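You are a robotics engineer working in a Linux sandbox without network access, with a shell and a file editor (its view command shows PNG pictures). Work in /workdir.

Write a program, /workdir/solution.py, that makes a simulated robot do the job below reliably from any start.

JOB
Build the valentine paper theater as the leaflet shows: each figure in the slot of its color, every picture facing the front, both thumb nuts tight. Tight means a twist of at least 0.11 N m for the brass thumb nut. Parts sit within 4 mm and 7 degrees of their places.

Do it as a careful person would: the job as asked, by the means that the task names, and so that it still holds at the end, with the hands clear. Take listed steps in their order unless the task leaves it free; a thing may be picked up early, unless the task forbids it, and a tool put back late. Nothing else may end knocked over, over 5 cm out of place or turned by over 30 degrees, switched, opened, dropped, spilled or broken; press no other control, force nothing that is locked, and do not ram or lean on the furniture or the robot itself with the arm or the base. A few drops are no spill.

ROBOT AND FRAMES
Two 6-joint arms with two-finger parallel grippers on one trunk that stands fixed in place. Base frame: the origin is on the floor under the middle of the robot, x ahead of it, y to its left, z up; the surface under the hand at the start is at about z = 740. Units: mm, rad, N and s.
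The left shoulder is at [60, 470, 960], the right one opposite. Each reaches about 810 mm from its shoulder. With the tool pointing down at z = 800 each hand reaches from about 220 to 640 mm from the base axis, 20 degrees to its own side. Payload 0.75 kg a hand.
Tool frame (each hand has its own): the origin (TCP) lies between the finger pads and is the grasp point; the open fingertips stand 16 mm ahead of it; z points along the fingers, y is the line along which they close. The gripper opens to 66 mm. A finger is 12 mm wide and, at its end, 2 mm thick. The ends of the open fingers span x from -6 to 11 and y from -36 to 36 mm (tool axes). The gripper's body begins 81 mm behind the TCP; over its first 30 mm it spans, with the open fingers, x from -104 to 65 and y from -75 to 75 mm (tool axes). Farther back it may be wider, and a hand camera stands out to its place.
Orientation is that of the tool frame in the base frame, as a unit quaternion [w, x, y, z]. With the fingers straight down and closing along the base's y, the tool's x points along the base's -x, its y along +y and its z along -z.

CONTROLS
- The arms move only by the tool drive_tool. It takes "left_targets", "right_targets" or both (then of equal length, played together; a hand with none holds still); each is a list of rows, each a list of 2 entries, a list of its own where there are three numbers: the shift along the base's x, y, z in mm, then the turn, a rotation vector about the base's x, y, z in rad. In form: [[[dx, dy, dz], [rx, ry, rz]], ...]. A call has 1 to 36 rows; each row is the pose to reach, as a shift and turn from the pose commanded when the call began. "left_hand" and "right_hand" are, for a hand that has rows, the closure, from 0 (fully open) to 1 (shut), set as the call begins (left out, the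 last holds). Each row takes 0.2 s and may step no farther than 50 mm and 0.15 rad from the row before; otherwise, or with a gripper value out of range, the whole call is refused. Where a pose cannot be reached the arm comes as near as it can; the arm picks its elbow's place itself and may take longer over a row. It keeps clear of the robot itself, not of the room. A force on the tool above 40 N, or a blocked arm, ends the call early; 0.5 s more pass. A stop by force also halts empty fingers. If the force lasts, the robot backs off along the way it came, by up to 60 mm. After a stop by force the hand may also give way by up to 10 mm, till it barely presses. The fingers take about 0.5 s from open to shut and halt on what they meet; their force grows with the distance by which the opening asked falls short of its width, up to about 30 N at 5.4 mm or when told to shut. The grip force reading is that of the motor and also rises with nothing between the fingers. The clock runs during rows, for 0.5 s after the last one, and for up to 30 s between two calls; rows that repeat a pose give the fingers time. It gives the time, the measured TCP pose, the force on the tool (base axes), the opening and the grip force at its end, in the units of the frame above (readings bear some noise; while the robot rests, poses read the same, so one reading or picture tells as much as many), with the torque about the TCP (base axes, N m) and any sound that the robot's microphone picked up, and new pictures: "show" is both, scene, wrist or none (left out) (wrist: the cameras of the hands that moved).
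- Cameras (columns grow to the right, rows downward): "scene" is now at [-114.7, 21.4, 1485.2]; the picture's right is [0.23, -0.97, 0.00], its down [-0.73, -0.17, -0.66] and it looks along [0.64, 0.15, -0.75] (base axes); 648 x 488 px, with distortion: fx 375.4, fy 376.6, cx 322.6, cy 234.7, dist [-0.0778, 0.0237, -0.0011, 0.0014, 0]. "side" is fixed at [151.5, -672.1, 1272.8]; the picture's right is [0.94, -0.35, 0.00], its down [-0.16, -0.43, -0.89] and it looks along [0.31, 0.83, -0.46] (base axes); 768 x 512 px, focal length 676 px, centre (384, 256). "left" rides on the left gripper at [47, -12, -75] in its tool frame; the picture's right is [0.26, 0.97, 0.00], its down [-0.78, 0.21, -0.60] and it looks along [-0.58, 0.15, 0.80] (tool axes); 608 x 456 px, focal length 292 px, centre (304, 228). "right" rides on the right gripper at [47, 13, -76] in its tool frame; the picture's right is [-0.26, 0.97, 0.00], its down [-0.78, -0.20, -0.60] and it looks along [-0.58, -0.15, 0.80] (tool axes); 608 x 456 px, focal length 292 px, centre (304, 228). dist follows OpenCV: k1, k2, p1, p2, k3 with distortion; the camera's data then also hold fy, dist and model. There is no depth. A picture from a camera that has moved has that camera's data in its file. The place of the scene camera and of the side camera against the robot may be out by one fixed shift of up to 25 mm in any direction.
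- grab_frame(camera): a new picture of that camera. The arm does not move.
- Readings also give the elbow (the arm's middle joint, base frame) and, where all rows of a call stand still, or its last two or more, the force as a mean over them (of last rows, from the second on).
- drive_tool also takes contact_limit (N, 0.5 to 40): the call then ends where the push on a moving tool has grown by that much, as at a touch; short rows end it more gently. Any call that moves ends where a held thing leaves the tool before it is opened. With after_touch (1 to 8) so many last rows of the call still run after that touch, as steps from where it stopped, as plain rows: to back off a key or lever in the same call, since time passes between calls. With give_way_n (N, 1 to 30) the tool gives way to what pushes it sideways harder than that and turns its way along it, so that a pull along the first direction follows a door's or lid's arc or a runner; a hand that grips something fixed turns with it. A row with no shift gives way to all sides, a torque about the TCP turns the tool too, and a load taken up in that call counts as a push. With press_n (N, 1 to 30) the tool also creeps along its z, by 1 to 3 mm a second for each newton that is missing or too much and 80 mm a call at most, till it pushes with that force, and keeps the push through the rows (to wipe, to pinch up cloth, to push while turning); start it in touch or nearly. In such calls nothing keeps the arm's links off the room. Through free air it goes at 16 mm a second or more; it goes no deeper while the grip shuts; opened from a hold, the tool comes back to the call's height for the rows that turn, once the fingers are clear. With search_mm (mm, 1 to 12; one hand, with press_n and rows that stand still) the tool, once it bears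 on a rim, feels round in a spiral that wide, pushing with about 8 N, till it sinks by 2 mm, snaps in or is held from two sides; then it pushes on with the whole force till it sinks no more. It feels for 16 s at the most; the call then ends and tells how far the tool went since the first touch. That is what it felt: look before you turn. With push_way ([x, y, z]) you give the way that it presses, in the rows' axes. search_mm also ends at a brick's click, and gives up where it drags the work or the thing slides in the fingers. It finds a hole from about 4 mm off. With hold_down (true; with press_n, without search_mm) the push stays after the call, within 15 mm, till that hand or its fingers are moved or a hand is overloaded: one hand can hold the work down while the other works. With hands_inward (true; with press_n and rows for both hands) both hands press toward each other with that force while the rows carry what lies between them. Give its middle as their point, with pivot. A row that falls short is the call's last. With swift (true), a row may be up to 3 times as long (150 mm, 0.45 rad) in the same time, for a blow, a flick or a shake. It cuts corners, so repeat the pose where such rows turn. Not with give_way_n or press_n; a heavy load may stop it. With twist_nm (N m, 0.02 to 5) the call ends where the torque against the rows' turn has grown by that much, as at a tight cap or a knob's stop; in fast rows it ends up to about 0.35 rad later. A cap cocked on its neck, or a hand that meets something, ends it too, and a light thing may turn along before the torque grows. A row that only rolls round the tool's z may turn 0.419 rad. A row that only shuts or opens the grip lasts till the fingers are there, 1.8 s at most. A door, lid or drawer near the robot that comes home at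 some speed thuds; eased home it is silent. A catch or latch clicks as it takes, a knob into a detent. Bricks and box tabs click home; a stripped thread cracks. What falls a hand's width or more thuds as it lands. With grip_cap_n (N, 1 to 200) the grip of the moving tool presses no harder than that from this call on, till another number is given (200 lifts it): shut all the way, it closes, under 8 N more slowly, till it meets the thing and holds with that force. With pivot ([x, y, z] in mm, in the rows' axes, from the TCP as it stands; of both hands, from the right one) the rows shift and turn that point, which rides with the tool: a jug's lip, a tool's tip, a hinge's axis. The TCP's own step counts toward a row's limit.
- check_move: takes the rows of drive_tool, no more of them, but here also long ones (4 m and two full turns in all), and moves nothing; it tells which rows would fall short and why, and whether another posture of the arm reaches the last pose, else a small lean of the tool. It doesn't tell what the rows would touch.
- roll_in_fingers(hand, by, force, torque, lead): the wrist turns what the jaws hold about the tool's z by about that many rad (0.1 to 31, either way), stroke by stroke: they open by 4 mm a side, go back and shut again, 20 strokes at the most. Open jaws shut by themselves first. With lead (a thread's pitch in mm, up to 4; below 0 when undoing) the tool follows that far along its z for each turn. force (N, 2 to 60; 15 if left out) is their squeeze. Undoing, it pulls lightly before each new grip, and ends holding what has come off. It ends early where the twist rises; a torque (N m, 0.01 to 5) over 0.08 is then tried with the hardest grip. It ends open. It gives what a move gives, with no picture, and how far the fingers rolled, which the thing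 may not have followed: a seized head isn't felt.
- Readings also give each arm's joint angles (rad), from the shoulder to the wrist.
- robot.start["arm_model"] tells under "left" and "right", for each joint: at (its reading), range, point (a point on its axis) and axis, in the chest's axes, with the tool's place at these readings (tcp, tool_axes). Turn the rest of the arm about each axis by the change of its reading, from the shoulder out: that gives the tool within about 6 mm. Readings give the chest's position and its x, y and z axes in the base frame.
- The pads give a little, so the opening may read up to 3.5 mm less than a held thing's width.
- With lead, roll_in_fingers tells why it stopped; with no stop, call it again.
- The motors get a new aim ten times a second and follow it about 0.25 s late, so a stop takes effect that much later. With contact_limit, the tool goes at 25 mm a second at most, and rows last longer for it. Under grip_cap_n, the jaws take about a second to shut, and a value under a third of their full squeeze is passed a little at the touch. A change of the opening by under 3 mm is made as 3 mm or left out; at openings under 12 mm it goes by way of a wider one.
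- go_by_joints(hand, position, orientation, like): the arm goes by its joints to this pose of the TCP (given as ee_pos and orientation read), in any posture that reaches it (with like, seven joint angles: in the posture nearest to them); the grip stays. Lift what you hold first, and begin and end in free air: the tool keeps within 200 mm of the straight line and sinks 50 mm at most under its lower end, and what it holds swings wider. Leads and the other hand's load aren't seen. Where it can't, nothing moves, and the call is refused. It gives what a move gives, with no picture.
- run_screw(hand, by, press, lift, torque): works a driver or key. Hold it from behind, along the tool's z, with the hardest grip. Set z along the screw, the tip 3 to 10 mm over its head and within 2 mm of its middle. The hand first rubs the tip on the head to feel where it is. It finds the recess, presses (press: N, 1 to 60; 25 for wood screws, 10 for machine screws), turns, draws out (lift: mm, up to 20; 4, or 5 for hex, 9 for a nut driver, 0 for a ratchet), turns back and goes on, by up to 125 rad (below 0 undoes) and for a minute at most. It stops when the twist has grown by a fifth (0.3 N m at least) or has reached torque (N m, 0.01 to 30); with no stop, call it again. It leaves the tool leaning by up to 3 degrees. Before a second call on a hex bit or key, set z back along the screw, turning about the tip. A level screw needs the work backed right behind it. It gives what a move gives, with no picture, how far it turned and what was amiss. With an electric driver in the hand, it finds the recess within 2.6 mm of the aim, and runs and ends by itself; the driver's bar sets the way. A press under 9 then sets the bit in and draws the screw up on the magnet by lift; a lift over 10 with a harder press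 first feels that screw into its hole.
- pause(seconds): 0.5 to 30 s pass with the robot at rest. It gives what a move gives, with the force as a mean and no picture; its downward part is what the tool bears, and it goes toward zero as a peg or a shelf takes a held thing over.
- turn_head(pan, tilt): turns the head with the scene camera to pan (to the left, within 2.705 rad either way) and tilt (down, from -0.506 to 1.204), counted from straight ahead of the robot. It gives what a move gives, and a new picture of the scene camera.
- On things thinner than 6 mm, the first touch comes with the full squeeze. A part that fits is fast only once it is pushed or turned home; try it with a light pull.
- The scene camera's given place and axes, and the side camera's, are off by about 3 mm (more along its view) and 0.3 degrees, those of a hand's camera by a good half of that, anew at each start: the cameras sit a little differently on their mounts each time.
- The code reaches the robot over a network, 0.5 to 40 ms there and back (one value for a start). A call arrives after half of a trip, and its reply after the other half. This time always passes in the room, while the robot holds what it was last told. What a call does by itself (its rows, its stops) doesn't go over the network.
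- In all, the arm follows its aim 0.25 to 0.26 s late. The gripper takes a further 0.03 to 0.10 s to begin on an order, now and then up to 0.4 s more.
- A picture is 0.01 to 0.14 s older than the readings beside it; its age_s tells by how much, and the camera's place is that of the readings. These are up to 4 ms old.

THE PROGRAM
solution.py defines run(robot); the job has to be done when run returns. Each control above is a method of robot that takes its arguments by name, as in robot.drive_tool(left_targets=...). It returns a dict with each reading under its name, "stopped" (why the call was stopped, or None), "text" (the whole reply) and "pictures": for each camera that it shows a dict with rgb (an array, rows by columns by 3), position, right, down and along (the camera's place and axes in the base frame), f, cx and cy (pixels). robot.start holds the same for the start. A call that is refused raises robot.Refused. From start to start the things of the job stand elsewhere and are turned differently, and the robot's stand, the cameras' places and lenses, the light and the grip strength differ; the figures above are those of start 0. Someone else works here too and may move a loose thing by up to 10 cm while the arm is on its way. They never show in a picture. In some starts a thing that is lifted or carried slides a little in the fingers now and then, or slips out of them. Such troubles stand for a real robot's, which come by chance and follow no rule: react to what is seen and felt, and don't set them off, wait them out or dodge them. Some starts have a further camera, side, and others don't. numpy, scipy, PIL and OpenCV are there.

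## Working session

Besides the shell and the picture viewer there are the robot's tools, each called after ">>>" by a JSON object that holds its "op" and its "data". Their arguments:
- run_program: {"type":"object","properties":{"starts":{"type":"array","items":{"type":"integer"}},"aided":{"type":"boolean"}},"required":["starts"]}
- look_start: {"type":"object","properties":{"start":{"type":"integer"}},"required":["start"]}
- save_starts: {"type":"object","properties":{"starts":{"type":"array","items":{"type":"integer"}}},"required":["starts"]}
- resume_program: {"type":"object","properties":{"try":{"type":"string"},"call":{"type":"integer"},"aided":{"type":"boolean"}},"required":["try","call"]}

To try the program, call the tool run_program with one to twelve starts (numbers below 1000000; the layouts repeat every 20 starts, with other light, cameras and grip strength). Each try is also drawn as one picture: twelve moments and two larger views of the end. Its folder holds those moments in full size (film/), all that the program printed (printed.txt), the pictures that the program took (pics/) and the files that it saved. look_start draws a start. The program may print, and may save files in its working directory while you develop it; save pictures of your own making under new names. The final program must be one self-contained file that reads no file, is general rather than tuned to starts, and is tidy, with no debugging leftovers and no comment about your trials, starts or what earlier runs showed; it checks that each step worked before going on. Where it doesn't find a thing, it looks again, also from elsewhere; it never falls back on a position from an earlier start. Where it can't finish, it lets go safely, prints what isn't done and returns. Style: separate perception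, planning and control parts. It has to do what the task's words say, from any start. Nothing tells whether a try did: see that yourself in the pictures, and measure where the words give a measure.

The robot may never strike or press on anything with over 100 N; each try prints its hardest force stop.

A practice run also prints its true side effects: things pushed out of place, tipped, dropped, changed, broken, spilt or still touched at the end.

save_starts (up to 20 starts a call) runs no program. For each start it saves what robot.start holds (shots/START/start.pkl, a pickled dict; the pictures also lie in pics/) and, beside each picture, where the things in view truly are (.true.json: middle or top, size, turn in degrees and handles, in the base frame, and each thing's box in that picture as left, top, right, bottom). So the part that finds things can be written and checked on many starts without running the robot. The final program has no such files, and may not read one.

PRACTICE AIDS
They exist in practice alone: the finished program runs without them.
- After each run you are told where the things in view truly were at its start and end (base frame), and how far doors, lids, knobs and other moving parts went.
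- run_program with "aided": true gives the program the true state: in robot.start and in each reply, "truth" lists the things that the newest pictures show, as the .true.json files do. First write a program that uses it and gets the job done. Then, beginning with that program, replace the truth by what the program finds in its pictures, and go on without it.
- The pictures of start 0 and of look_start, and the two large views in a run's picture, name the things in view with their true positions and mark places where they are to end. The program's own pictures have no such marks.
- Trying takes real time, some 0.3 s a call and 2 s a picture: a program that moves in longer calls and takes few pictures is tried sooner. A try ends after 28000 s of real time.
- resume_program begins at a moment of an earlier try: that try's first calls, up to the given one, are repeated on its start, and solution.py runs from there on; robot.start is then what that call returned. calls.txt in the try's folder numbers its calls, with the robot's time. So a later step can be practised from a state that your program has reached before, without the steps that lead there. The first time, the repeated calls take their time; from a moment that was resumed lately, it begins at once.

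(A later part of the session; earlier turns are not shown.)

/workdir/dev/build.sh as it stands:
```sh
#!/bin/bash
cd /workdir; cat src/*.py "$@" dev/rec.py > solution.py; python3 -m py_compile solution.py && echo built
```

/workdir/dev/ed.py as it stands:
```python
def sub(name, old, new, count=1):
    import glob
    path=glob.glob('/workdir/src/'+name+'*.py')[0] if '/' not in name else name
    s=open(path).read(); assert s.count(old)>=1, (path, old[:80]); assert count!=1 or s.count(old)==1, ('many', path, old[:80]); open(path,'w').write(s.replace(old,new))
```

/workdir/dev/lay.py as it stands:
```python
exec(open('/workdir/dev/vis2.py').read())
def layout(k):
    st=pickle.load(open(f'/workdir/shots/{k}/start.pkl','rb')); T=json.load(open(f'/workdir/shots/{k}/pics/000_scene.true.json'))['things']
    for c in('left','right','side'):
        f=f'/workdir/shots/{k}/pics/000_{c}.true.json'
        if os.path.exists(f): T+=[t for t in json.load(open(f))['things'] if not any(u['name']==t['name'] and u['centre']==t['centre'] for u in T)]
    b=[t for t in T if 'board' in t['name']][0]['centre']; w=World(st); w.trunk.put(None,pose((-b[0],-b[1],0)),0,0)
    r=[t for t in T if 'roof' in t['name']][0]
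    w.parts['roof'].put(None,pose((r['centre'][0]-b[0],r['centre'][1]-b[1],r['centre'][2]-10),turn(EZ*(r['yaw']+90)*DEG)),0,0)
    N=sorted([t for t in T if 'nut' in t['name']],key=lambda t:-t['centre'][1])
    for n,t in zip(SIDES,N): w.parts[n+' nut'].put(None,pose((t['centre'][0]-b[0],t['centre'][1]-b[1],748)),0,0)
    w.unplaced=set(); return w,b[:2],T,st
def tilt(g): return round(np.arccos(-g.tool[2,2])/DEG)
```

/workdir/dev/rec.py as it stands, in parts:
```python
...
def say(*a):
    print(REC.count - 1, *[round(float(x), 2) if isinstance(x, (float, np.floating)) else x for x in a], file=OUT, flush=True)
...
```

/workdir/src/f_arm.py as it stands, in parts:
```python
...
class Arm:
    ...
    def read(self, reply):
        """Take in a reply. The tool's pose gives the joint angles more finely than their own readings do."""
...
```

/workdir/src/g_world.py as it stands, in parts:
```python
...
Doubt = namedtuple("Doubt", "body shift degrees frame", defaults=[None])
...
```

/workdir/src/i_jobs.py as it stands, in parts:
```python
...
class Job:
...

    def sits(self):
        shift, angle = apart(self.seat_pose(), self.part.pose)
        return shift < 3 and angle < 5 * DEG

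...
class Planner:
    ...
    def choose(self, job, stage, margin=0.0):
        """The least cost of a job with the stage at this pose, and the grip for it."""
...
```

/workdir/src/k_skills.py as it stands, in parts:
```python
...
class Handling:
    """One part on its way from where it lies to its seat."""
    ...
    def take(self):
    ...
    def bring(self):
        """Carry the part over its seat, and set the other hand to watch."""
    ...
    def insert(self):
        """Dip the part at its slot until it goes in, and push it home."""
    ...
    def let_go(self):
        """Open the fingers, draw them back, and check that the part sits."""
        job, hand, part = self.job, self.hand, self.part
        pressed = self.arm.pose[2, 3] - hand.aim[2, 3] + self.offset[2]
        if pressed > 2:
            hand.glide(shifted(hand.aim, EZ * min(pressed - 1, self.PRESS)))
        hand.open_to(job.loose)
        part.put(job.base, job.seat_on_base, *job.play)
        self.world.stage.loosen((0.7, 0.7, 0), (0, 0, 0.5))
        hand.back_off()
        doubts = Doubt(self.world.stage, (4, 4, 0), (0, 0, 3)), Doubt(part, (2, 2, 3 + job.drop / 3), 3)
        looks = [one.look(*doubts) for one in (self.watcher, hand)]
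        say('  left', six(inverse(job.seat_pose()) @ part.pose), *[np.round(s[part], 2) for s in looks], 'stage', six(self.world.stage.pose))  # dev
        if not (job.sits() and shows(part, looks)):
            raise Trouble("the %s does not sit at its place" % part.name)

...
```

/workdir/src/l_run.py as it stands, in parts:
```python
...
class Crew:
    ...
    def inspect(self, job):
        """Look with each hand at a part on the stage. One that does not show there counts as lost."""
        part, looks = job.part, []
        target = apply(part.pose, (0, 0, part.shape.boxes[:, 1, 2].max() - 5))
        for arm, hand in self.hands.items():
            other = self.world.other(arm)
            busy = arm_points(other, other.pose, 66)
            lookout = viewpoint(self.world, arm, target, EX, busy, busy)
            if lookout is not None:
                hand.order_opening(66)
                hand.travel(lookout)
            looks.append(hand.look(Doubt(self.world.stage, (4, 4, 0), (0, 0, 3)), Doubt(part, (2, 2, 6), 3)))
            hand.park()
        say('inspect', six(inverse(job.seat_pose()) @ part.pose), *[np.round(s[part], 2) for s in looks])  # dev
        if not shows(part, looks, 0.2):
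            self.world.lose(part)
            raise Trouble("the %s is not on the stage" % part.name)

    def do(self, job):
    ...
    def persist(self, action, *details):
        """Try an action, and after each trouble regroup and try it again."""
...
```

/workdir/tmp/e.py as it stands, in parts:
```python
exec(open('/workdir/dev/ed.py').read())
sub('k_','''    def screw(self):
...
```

```bash
cd /workdir && grep -n -A32 "JOB green flat" tmp/fake1/out.txt | cut -c1-190 | head -70; awk '$1>=64 && $1<=96' tmp/fake6/out.txt | cut -c1-170
```

```text
127:259 JOB green flat left 0.67 tilt 30.0 sweep 0.0 drop 5 skew 0
128-262   approach green flat [162.     0.92] 0.9
129-264   approach green flat [170.     0.91] 0.91
130-266   closed 1.8 [-0.   0.2 -0.2 -0.   0.  -0. ] [0 0 0]
131-270   lookout [-137.9  -170.65   16.16]
132-273   measure [ -0.9  -0.2 130.7  -0.1  -0.1  -0. ] grip [-0.4  0.1  0.1  0.1  0.1  0. ] F [0 0 0] [212.     0.92] [182.     0.89] 0.89 0.9
133-276   measure [ -0.2  -0.4 124.1   0.   -0.1   0. ] grip [-0.3  0.1  0.2  0.1  0.1  0. ] F [0 0 0] [215.     0.92] [186.     0.89] 0.89 0.91
134-277     peck [-0. -0.] [ 0.11  0.19 -3.38] [0 0 0]
135-278      lower 112.12 [  0.1    0.19 113.28] [0 0 0]
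136-279      lower 106.4 [  0.09   0.13 110.26] [0 0 0]
137-280      lower 97.66 [ 0.03  0.14 96.87] [0 0 0]
138-281      lower 75.53 [ 0.06  0.18 74.59] [0 0 0]
139-282      lower 50.53 [ 0.04  0.23 50.51] [0 0 0]
140-283      lower 25.53 [ 0.09  0.23 24.59] [0 0 0]
141-284      lower 3.3 [0.08 0.26 3.12] [0 0 0]
142-286   measure [-0.2  0.5  3.4  0.1  0.2 -0. ] grip [-0.3  0.1 -0.2 -0.   0.  -0.1] F [0 0 0] [55.    0.89] [140.     0.91] 0.89 0.91
143-289    WIDE green flat 0.7 0.85 [-0.1 -1.6 -0.2 -0.1  0.9 -0.5]
144-290   left [-0.1 -4.2  0.3 -0.1 -0.  -0.1] [71.    0.91] [151.     0.91] stage [-14.4 -14.9 764.   -0.   -0.    0.1]
145-290 TROUBLE the green flat does not sit at its place
146-297    stage 0.79 [-14.4 -14.9 764.   -0.   -0.    0. ]
147-297    candidate roof 0.76 1.62 [-110.1   -0.2  756.6   -0.2   -3.5    0.2]
148-297    candidate roof 0.53 1.03 [-110.1   26.1  756.2   -0.6   -2.8    0.2]
149-297    candidate roof 0.48 1.06 [-110.1  -19.9  756.8    0.1   -1.7    0.1]
150-297    candidate left nut 0.92 1.6 [-130.1 -134.7  748.     0.     0.     0. ]
151-297    candidate left nut 0.83 1.47 [-139.5  174.8  748.     0.     0.     0. ]
152-297    candidate left nut 0.38 0.38 [ 110. -150.  748.    0.    0.    0.]
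153-297    candidate right nut 0.83 1.47 [-139.5  174.8  748.     0.     0.     0. ]
154-297    candidate right nut 0.41 1.03 [-130.4 -134.7  748.     0.     0.     0. ]
155-297    candidate right nut 0.38 0.38 [ 110. -150.  748.    0.    0.    0.]
156-303 inspect [-0.1 -4.7  0.1 -0.1 -0.1 -0.1] [194.     0.91] [188.     0.92]
157-304 glance [74.    0.88] [90.   0.9] [12.   0.9] [16.    0.91]
158:304 JOB green flat left 0.66 tilt 30.0 sweep 0.0 drop 5 skew 0
159-306   approach green flat [161.     0.92] 0.89
160-308   approach green flat [187.     0.91] 0.9
161-310   closed 1.8 [ 0.1 -0.3  0.6 -0.1  0.  -0. ] [0 0 0]
162-314   lookout [-137.92 -170.64   16.16]
163-317   measure [  0.2   4.7 130.9   0.3  -0.2   0.1] grip [-3.8  0.1 -2.3  0.2 -0.2 -0.1] F [0 0 0] [206.     0.93] [189.     0.91] 0.89 0.9
164-320   measure [  0.4  -0.1 123.9  -0.2  -0.    0. ] grip [-4.2  0.1 -2.4  0.1 -0.1 -0. ] F [0 0 0] [207.     0.91] [188.    0.9] 0.89 0.9
165-321     peck [-0. -0.] [-1.   -0.23 -0.43] [0 0 0]
166-322      lower 113.0 [ -0.98  -0.6  118.61] [0 0 0]
167-324   measure [ -0.9  -0.5 118.6   0.1   0.1  -0.1] grip [-4.1  0.1 -2.4  0.2 -0.2 -0. ] F [0 0 0] [212.     0.92] [198.     0.89] 0.89 0.9
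168-325     peck [0.3  0.15] [ 0.69  1.06 -0.46] [0 0 0]
169-327   measure [  0.6   1.1 118.6   0.    0.1   0.1] grip [-4.1  0.1 -2.5  0.2 -0.1 -0.1] F [0 0 0] [203.     0.92] [192.     0.91] 0.89 0.9
170-328     peck [ 0.3  -0.15] [ 0.04  0.14 -2.58] [0 0 0]
171-329      lower 112.92 [  0.03   0.14 115.48] [0 0 0]
172-330      lower 109.4 [  0.03   0.12 115.13] [0 0 0]
173-332   measure [  0.1   0.2 115.2  -0.3  -0.3  -0. ] grip [-4.1  0.1 -2.5  0.1 -0.2 -0. ] F [0 0 0] [194.     0.92] [192.     0.89] 0.89 0.9
174-332     NOT HOME
175-333     peck [ 0.45 -0.6 ] [ 0.58 -0.95 -0.19] [0 0 0]
176-334      lower 113.0 [  0.64  -1.45 118.77] [0 0 0]
177-336   measure [  0.6  -1.5 118.6  -0.1  -0.1  -0. ] grip [-4.1  0.1 -2.5  0.1 -0.1 -0. ] F [0 0 0] [212.     0.92] [192.    0.9] 0.89 0.9
178-337     peck [ 0.45 -0.3 ] [ 0.09  0.09 -0.69] [0 0 0]
179-339   measure [  0.1   0.1 118.4  -0.   -0.2  -0. ] grip [-4.1  0.1 -2.5  0.1 -0.2 -0. ] F [0 0 0] [205.     0.92] [190.    0.9] 0.89 0.9
180-340     peck [ 1.05 -0.3 ] [ 1.43 -0.29 -0.3 ] [0 0 0]
181-342   measure [  1.4  -0.3 118.7   0.    0.   -0. ] grip [-4.1  0.1 -2.6  0.1 -0.2 -0. ] F [0 0 0] [202.     0.92] [194.     0.91] 0.89 0.9
182-343     peck [-0.9   0.75] [-1.37  0.73 -0.32] [0 0 0]
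183-344      lower 113.0 [ -0.66   0.31 118.71] [0 0 0]
184-346   measure [ -0.6   0.4 118.6   0.1  -0.1  -0. ] grip [-4.1  0.1 -2.5  0.2 -0.2 -0. ] F [0 0 0] [206.     0.92] [197.     0.89] 0.89 0.9
185-347     peck [-0.3  -1.05] [-0.37 -0.91 -0.36] [0 0 0]
186-349   measure [ -0.4  -0.9 118.6   0.   -0.   -0. ] grip [-4.1  0.1 -2.7  0.2 -0.1 -0. ] F [0 0 0] [207.     0.92] [198.    0.9] 0.89 0.91
187-350     peck [-0.9  1.2] [-0.47  1.91 -0.39] [0 0 0]
188-352   measure [ -0.4   1.9 118.6   0.1  -0.   -0. ] grip [-4.1  0.1 -2.6  0.2 -0.2 -0. ] F [0 0 0] [204.     0.92] [201.     0.89] 0.89 0.9
189-353     peck [-1.5   0.45] [-2.12 -0.59 -0.35] [0 0 0]
190-354      lower 113.0 [ -2.62   0.13 118.63] [0 0 0]
66   measure [-0.1  0.2 15.   0.1 -0.1  0. ] grip [ 0.  -0.  -0.5 -0.1 -0.2 -0.1] F [0 0 0] [78.    0.85] [88.   0.8] 0.89 0.91
67     peck [-0. -0.] [ 0.02 -0.07 -4.74] [0 0 0]
68      lower 1.76 [ 0.   -0.13  0.94] [0 0 0]
69      lower -1.7 [ 0.06 -0.01  0.38] [0 0 0]
70      lower -4.2 [-0.04 -0.1  -0.43] [0 0 0]
72   measure [ 0.1  0.1 -0.1  0.   0.2  0.1] grip [-0.  -0.  -0.4 -0.  -0.4 -0. ] F [0 0 0] [63.    0.81] [63.    0.77] 0.87 0.91
77   left [ 0.   0.  -0.1 -0.  -0.1  0.2] [65.    0.86] [90.    0.86] stage [ -2.9 -29.5 764.    0.   -0.  -11.9]
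78 glance [120.    0.9] [68.    0.89] [10.    0.89] [12.    0.87]
78 PULL right [-18.1 -80.1  12.6   0.  160.    0. ] [  9. -30. 764.   0.   0.  12.]
84   at handle [ 0.7 -0.3  0.6  0.1 -0.  -0. ] [0 0 0]
85   gripped 11.3
88   pulled [ 0.8 -0.3  0.  -0.  -0.  -0. ] 0.89 0.84 [0 0 0] 11.3
92   stage at [ 10.1 -30.4 764.   -0.   -0.   11.9]
92 PULL right [-24.1  80.1  12.3   0.  140.    0. ] [ 21. -15. 764.   0.   0.  36.]
```

```bash
cd /workdir && grep -E "JOB|lower|peck" runs/022_start18/out.txt | cut -c1-110 | sed -n 1,110p
```

```text
19 JOB mail box right 0.0 tilt 30.0 sweep 0.0 drop 0 skew 0
40     peck [-0. -0.] [1.72 2.51 0.23] [-7.5 -7.1  1.1]
41      lower 4.0 [ 3.07  2.82 10.09] [1.7 1.2 4.7]
44     peck [-0. -0.] [ 0.78 -0.16 -0.92] [0.5 1.1 1.8]
45      lower 4.0 [0.21 0.21 7.9 ] [0.8 1.  3.2]
46      lower 1.5 [ 0.28 -0.28  3.46] [0.5 1.4 2.3]
47      lower -1.7 [ 0.54 -0.43  1.51] [-1.1 -0.9  2.3]
48      lower -4.2 [ 0.63 -0.34  0.02] [-1.9 -2.4  6.3]
55 JOB lamb left 0.12 tilt 38.0 sweep 0.0 drop 0 skew 0
79     peck [-0. -0.] [ 0.53  0.2  -1.22] [ 1.  -0.7  3.1]
80      lower 4.0 [0.35 0.03 4.67] [-1.4  0.2  2.5]
81      lower -1.33 [ 0.27 -0.15  0.38] [-0.8  1.3  5.2]
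82      lower -3.83 [ 0.45 -0.72  0.33] [0.1 0.6 5.7]
83      lower -6.33 [ 0.62 -1.08  0.28] [-3.5  2.5  7.9]
90 JOB bear right 0.35 tilt 30.0 sweep 0.0 drop 0 skew 0
113     peck [-0. -0.] [-0.2  -0.26 -3.94] [0.6 1.2 2.2]
114      lower 2.56 [-0.31 -0.32  2.78] [2.2 1.2 2.6]
115      lower -1.7 [-0.08 -0.07 -0.09] [0.4 1.5 3.8]
122 JOB puppy left 0.42 tilt 38.0 sweep 0.0 drop 0 skew 0
145     peck [-0. -0.] [ 0.43  0.48 -4.97] [ 2.8 -3.4  1.7]
146      lower 1.53 [0.47 0.66 2.34] [ 0.8 -1.7  1.8]
147      lower -1.7 [ 0.33  0.57 -0.56] [0.9 0.2 4.1]
154 JOB left wall left 0.0 tilt 25.0 sweep 0.0 drop 0 skew 0
175     peck [-0. -0.] [ 0.23  0.69 -3.19] [-1.6  1.2  1.3]
176      lower 5.31 [0.5  0.16 6.4 ] [1.7 0.5 2.1]
177      lower -0.29 [ 0.37  0.36 -0.01] [ 1.8 -4.   4.6]
184 JOB right wall right 0.0 tilt 25.0 sweep 0.0 drop 0 skew 0
209     peck [-0. -0.] [-1.78  0.19 -0.96] [-0.7 -0.6  4.4]
210      lower 6.0 [-2.09 -1.01 10.65] [0.2 0.9 6.3]
213     peck [-0. -0.] [ 0.59 -0.48 -1.48] [-1.  -1.3  2.9]
214      lower 6.0 [ 0.69 -0.53  6.84] [0.6 0.8 2.1]
215      lower 0.84 [ 0.55 -0.78  2.25] [1.7 1.7 1.5]
216      lower -1.7 [ 0.98 -0.66  0.  ] [2.4 0.  4. ]
223 JOB blue flat right 0.14 tilt 38.0 sweep 0.0 drop 0 skew 0
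244     peck [-0. -0.] [-0.65  1.39 -4.23] [-0.6 -0.1  1.8]
245      lower 111.27 [ -0.42   1.23 110.82] [2.  1.5 3. ]
246      lower 103.09 [  0.15   0.97 103.15] [2.2 1.  2.2]
247      lower 87.24 [-1.01  1.57 87.13] [2.  1.3 2.8]
248      lower 62.24 [ 0.19 -0.32 60.65] [1.8 2.6 1.6]
249      lower 37.24 [ 0.41 -0.14 36.57] [0.9 1.  2.3]
250      lower 12.24 [-0.02  0.01 11.84] [1.9 0.8 1.7]
251      lower -1.7 [0.05 0.92 0.54] [0.3 0.6 4.8]
252      lower -4.2 [0.83 1.64 0.44] [ 0.7 -0.3  5.9]
259 JOB green flat left 1.04 tilt 38.0 sweep 0.0 drop 5 skew 0
282     peck [-0. -0.] [ 0.43  0.62 -3.19] [-1.1  0.4  1.9]
283      lower 112.31 [  0.35   0.71 110.78] [ 2.2 -1.4  2.9]
284      lower 104.09 [  0.3    0.33 104.13] [ 2.1 -2.1  2.5]
285      lower 89.22 [ 0.07  0.66 89.33] [0.  0.1 1.2]
286      lower 64.22 [ 0.39  0.02 65.78] [ 1.2 -1.2  2.6]
287      lower 39.22 [ 0.41 -0.05 40.35] [ 0.7 -0.6  3. ]
288      lower 14.22 [-0.28 -0.75 15.81] [ 1.3 -0.1  2.7]
289      lower 3.3 [-0.54  1.07  4.43] [-0.3 -0.1  3.2]
296 JOB pink flat right 0.47 tilt 30.0 sweep 0.0 drop 5 skew 0
318     peck [-0. -0.] [-0.49  0.83 -4.8 ] [2.8 1.7 2.9]
319      lower 110.7 [ -0.46   1.17 109.54] [-1.6 -1.6  0. ]
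320      lower 101.25 [ -0.36   0.6  100.95] [2.1 0.6 2. ]
321      lower 83.2 [-0.45  1.09 83.7 ] [2.3 1.6 2.7]
322      lower 58.2 [ 0.36 -0.28 56.3 ] [2.9 1.8 2. ]
323      lower 33.2 [-0.37 -0.53 34.06] [1.5 0.8 2.7]
324      lower 8.2 [-0.35  0.67  8.29] [1.6 0.8 2.7]
325      lower 3.3 [0.44 0.05 4.11] [0.9 1.2 2.2]
332 JOB red flat left 0.58 tilt 30.0 sweep 0.0 drop 5 skew 0
354     peck [-0. -0.] [ 0.05  0.03 -4.17] [ 1.  -1.7  2.3]
355      lower 111.33 [  0.27   0.14 110.64] [ 1.3 -0.7  2.9]
356      lower 102.97 [  0.07  -0.01 103.22] [ 1.3 -1.9  2.2]
357      lower 87.19 [ 0.73 -0.41 87.22] [ 0.  -1.6  3.8]
358      lower 62.19 [ 0.11  0.83 61.83] [1.5 0.8 1.6]
359      lower 37.19 [-0.1   0.51 36.41] [ 1.2 -0.3  2.6]
360      lower 12.19 [-0.33 -0.74 12.16] [ 1.7 -0.4  3. ]
361      lower 3.3 [-0.28  0.32  1.6 ] [-0.2 -0.6  2.1]
368 JOB roof right 0.01 tilt 20.0 sweep 0.0 drop 0 skew 0
388     peck [-0. -0.] [-0.57 -0.14 -2.45] [1.3 0.9 3. ]
389      lower 12.0 [-0.28  0.12 11.56] [1.8 2.4 2.1]
390      lower 5.56 [0.12 0.19 6.4 ] [1.8 0.5 0.3]
391      lower -1.7 [ 0.4   0.12 -0.13] [2.8 2.5 2.9]
398 JOB left nut left 1.75 tilt 16.0 sweep 36.0 drop 0 skew 0
422     peck [-0. -0.] [-1.39 -2.08  0.37] [-2.1  0.2  6.5]
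423      lower 4.0 [-0.1  -3.84 10.57] [ 0.5 -3.1  9.5]
426     peck [-0. -0.] [ 0.1   1.96 -4.42] [ 0.7 -0.9  1.7]
750 JOB right nut right 0.87 tilt 0.0 sweep 72.0 drop 0 skew 0
770     peck [-0. -0.] [ 0.04 -0.3  -4.57] [ 0.  -0.4  2.3]
1008 JOB bush right 1.51 tilt 55.0 sweep 0.0 drop 0 skew 0
1026     peck [-0. -0.] [1.61 1.74 0.96] [-3.6 -5.4  6.4]
1027      lower 4.0 [ 2.32  2.18 10.53] [-4.6 -6.8  9.3]
1030     peck [-0. -0.] [0.78 1.19 0.93] [-3.3 -6.3  5.5]
1031     peck [-0.   -0.15] [ 0.43 -0.24  0.86] [-3.  -6.3  6.6]
1034     peck [ 0.15 -0.15] [0.32 0.07 0.6 ] [-2.3 -7.3  6.3]
1035      lower 4.0 [ 0.7   0.58 10.53] [-3.1 -6.2  7.9]
1036     peck [ 0.15 -0.3 ] [0.05 0.08 0.69] [-1.7 -4.5  5.1]
1039     peck [ 0.3  -0.45] [ 0.04 -1.24  0.57] [-3.3 -7.2  7.1]
1040     peck [ 0.3  -0.15] [ 0.29 -0.64  0.63] [-3.3 -7.9  5.9]
1041      lower 4.0 [ 0.37  0.3  10.58] [-3.3 -8.2  8.2]
1044     peck [ 0.6  -0.45] [ 0.53 -0.46  0.64] [-2.8 -6.   6.9]
1045     peck [-0.6   0.75] [-0.14  0.42  0.67] [-2.5 -5.9  6.6]
1048     peck [-0.6   1.05] [-0.51  0.65  0.27] [-3.5 -6.1  5.9]
1049      lower 4.0 [ 0.22  1.53 10.33] [-3.4 -6.9  9.9]
1050     peck [ 0.9  -0.45] [0.77 0.49 0.33] [-2.7 -4.4  5.5]
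1053     peck [ 1.05 -0.6 ] [-0.18 -1.1   0.56] [-3.9 -6.7  6.5]
1054     peck [ 1.2  -0.45] [ 1.22 -0.52  0.38] [-4.2 -7.2  6.2]
1055      lower 4.0 [ 1.82  0.39 10.51] [-5.4 -7.4  9.6]
1058     peck [-1.05  0.75] [-0.34 -0.04  0.79] [-3.1 -7.1  6.5]
1059     peck [-1.05  0.9 ] [-0.75  0.58  0.86] [-2.9 -6.4  7.1]
1062     peck [ 1.05 -0.75] [ 0.24 -0.91  0.7 ] [-3.8 -6.5  6.1]
1063      lower 4.0 [ 1.23  0.23 10.56] [-4.4 -6.7  9.8]
1064     peck [ 1.05 -1.05] [ 1.15 -0.55  0.49] [-2.1 -4.1  6.3]
1067     peck [-1.35 -0.9 ] [-2.23 -1.6   0.67] [-2.7 -6.8  6.7]
1068     peck [-1.05  1.2 ] [-1.47  1.19  0.38] [-3.  -6.4  6.7]
1069      lower 4.0 [-0.69  1.78 10.42] [-5.2 -6.6  9.3]
1072     peck [-1.5  -0.45] [-0.62 -0.7   0.83] [-3.6 -4.4  6.5]
1073     peck [-1.8  0.3] [-1.59 -0.73  0.98] [-3.1 -6.3  5.7]
```

```bash
cd /workdir && python - <<'EOF'
exec(open('/workdir/dev/ed.py').read())
sub('i_',"""    def sits(self):""","""    def doubt(self):
        \"\"\"How far off the part may have come to rest. The grooves hide a flat's ends, and hold them.\"\"\"
        return Doubt(self.part, (2, 0, 12) if self.drop else (2, 2, 4), 3)

    def sits(self):""")
sub('k_',"Doubt(part, (2, 2, 3 + job.drop / 3), 3)","job.doubt()")
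sub('l_',"Doubt(part, (2, 2, 6), 3)","job.doubt()")
EOF
cat > dev/e20.py <<'EOF'


def experiment(robot):
    crew = Crew(robot)
    crew.persist(crew.survey)
    def bush():
        job = crew.planner.jobs[-2]
        cost, grip = crew.planner.choose(job, crew.world.stage.pose)
        say('JOB bush', cost)
        if grip:
            crew.handling = h = Handling(crew, job, grip)
            h.take(); h.bring(); h.insert(); h.let_go()
    crew.TRIES = 2
    for action in (crew.park_roof, lambda: crew.do(crew.planner.jobs[0])):
        try: crew.persist(action)
        except Trouble: say('GAVE UP')
    try: bush()
    except Trouble as t: say('TROUBLE', t)
    crew.persist(crew.finish)
EOF
dev/build.sh dev/e20.py; export OMP_NUM_THREADS=1 OPENBLAS_NUM_THREADS=1; (python dev/fake.py 6 > tmp/f6.txt 2>&1 &); python dev/fake.py 1; sleep 15; cat tmp/f6.txt; grep -E "JOB|PULL|PARK|TROUBLE|GAVE" tmp/fake{1,6}/out.txt
```

```text
built
  FAKE let go roof [-108.8   -0.4  753.5    0.    -0.3 -179.9]
  FAKE call 52 TOUCH right stage -1.2
layout 1 calls 57 time 132 not seated: ['lamb', 'bear', 'puppy', 'left wall', 'right wall', 'blue flat', 'green flat', 'pink flat', 'red flat', 'roof', 'left nut', 'right nut', 'heart'] {} stage [ 41.   0. 764.   0.   0.   0.] cpu 16
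rss 171
  FAKE let go roof [-108.1    0.4  754.6   -0.     0.1   -0.1]
  FAKE call 29 TOUCH left stage -8.0
tmp/fake1/out.txt:31 JOB mail box right 0.89 tilt 38.0 sweep 0.0 drop 0 skew 0
tmp/fake1/out.txt:57 JOB bush 1.58
tmp/fake6/out.txt:31 PULL left [-24.1  80.1  12.3   0.  140.    0. ] [ -3. -30. 764.   0.   0. -12.]
tmp/fake6/out.txt:46 JOB mail box right 0.21 tilt 38.0 sweep 0.0 drop 0 skew 0
```

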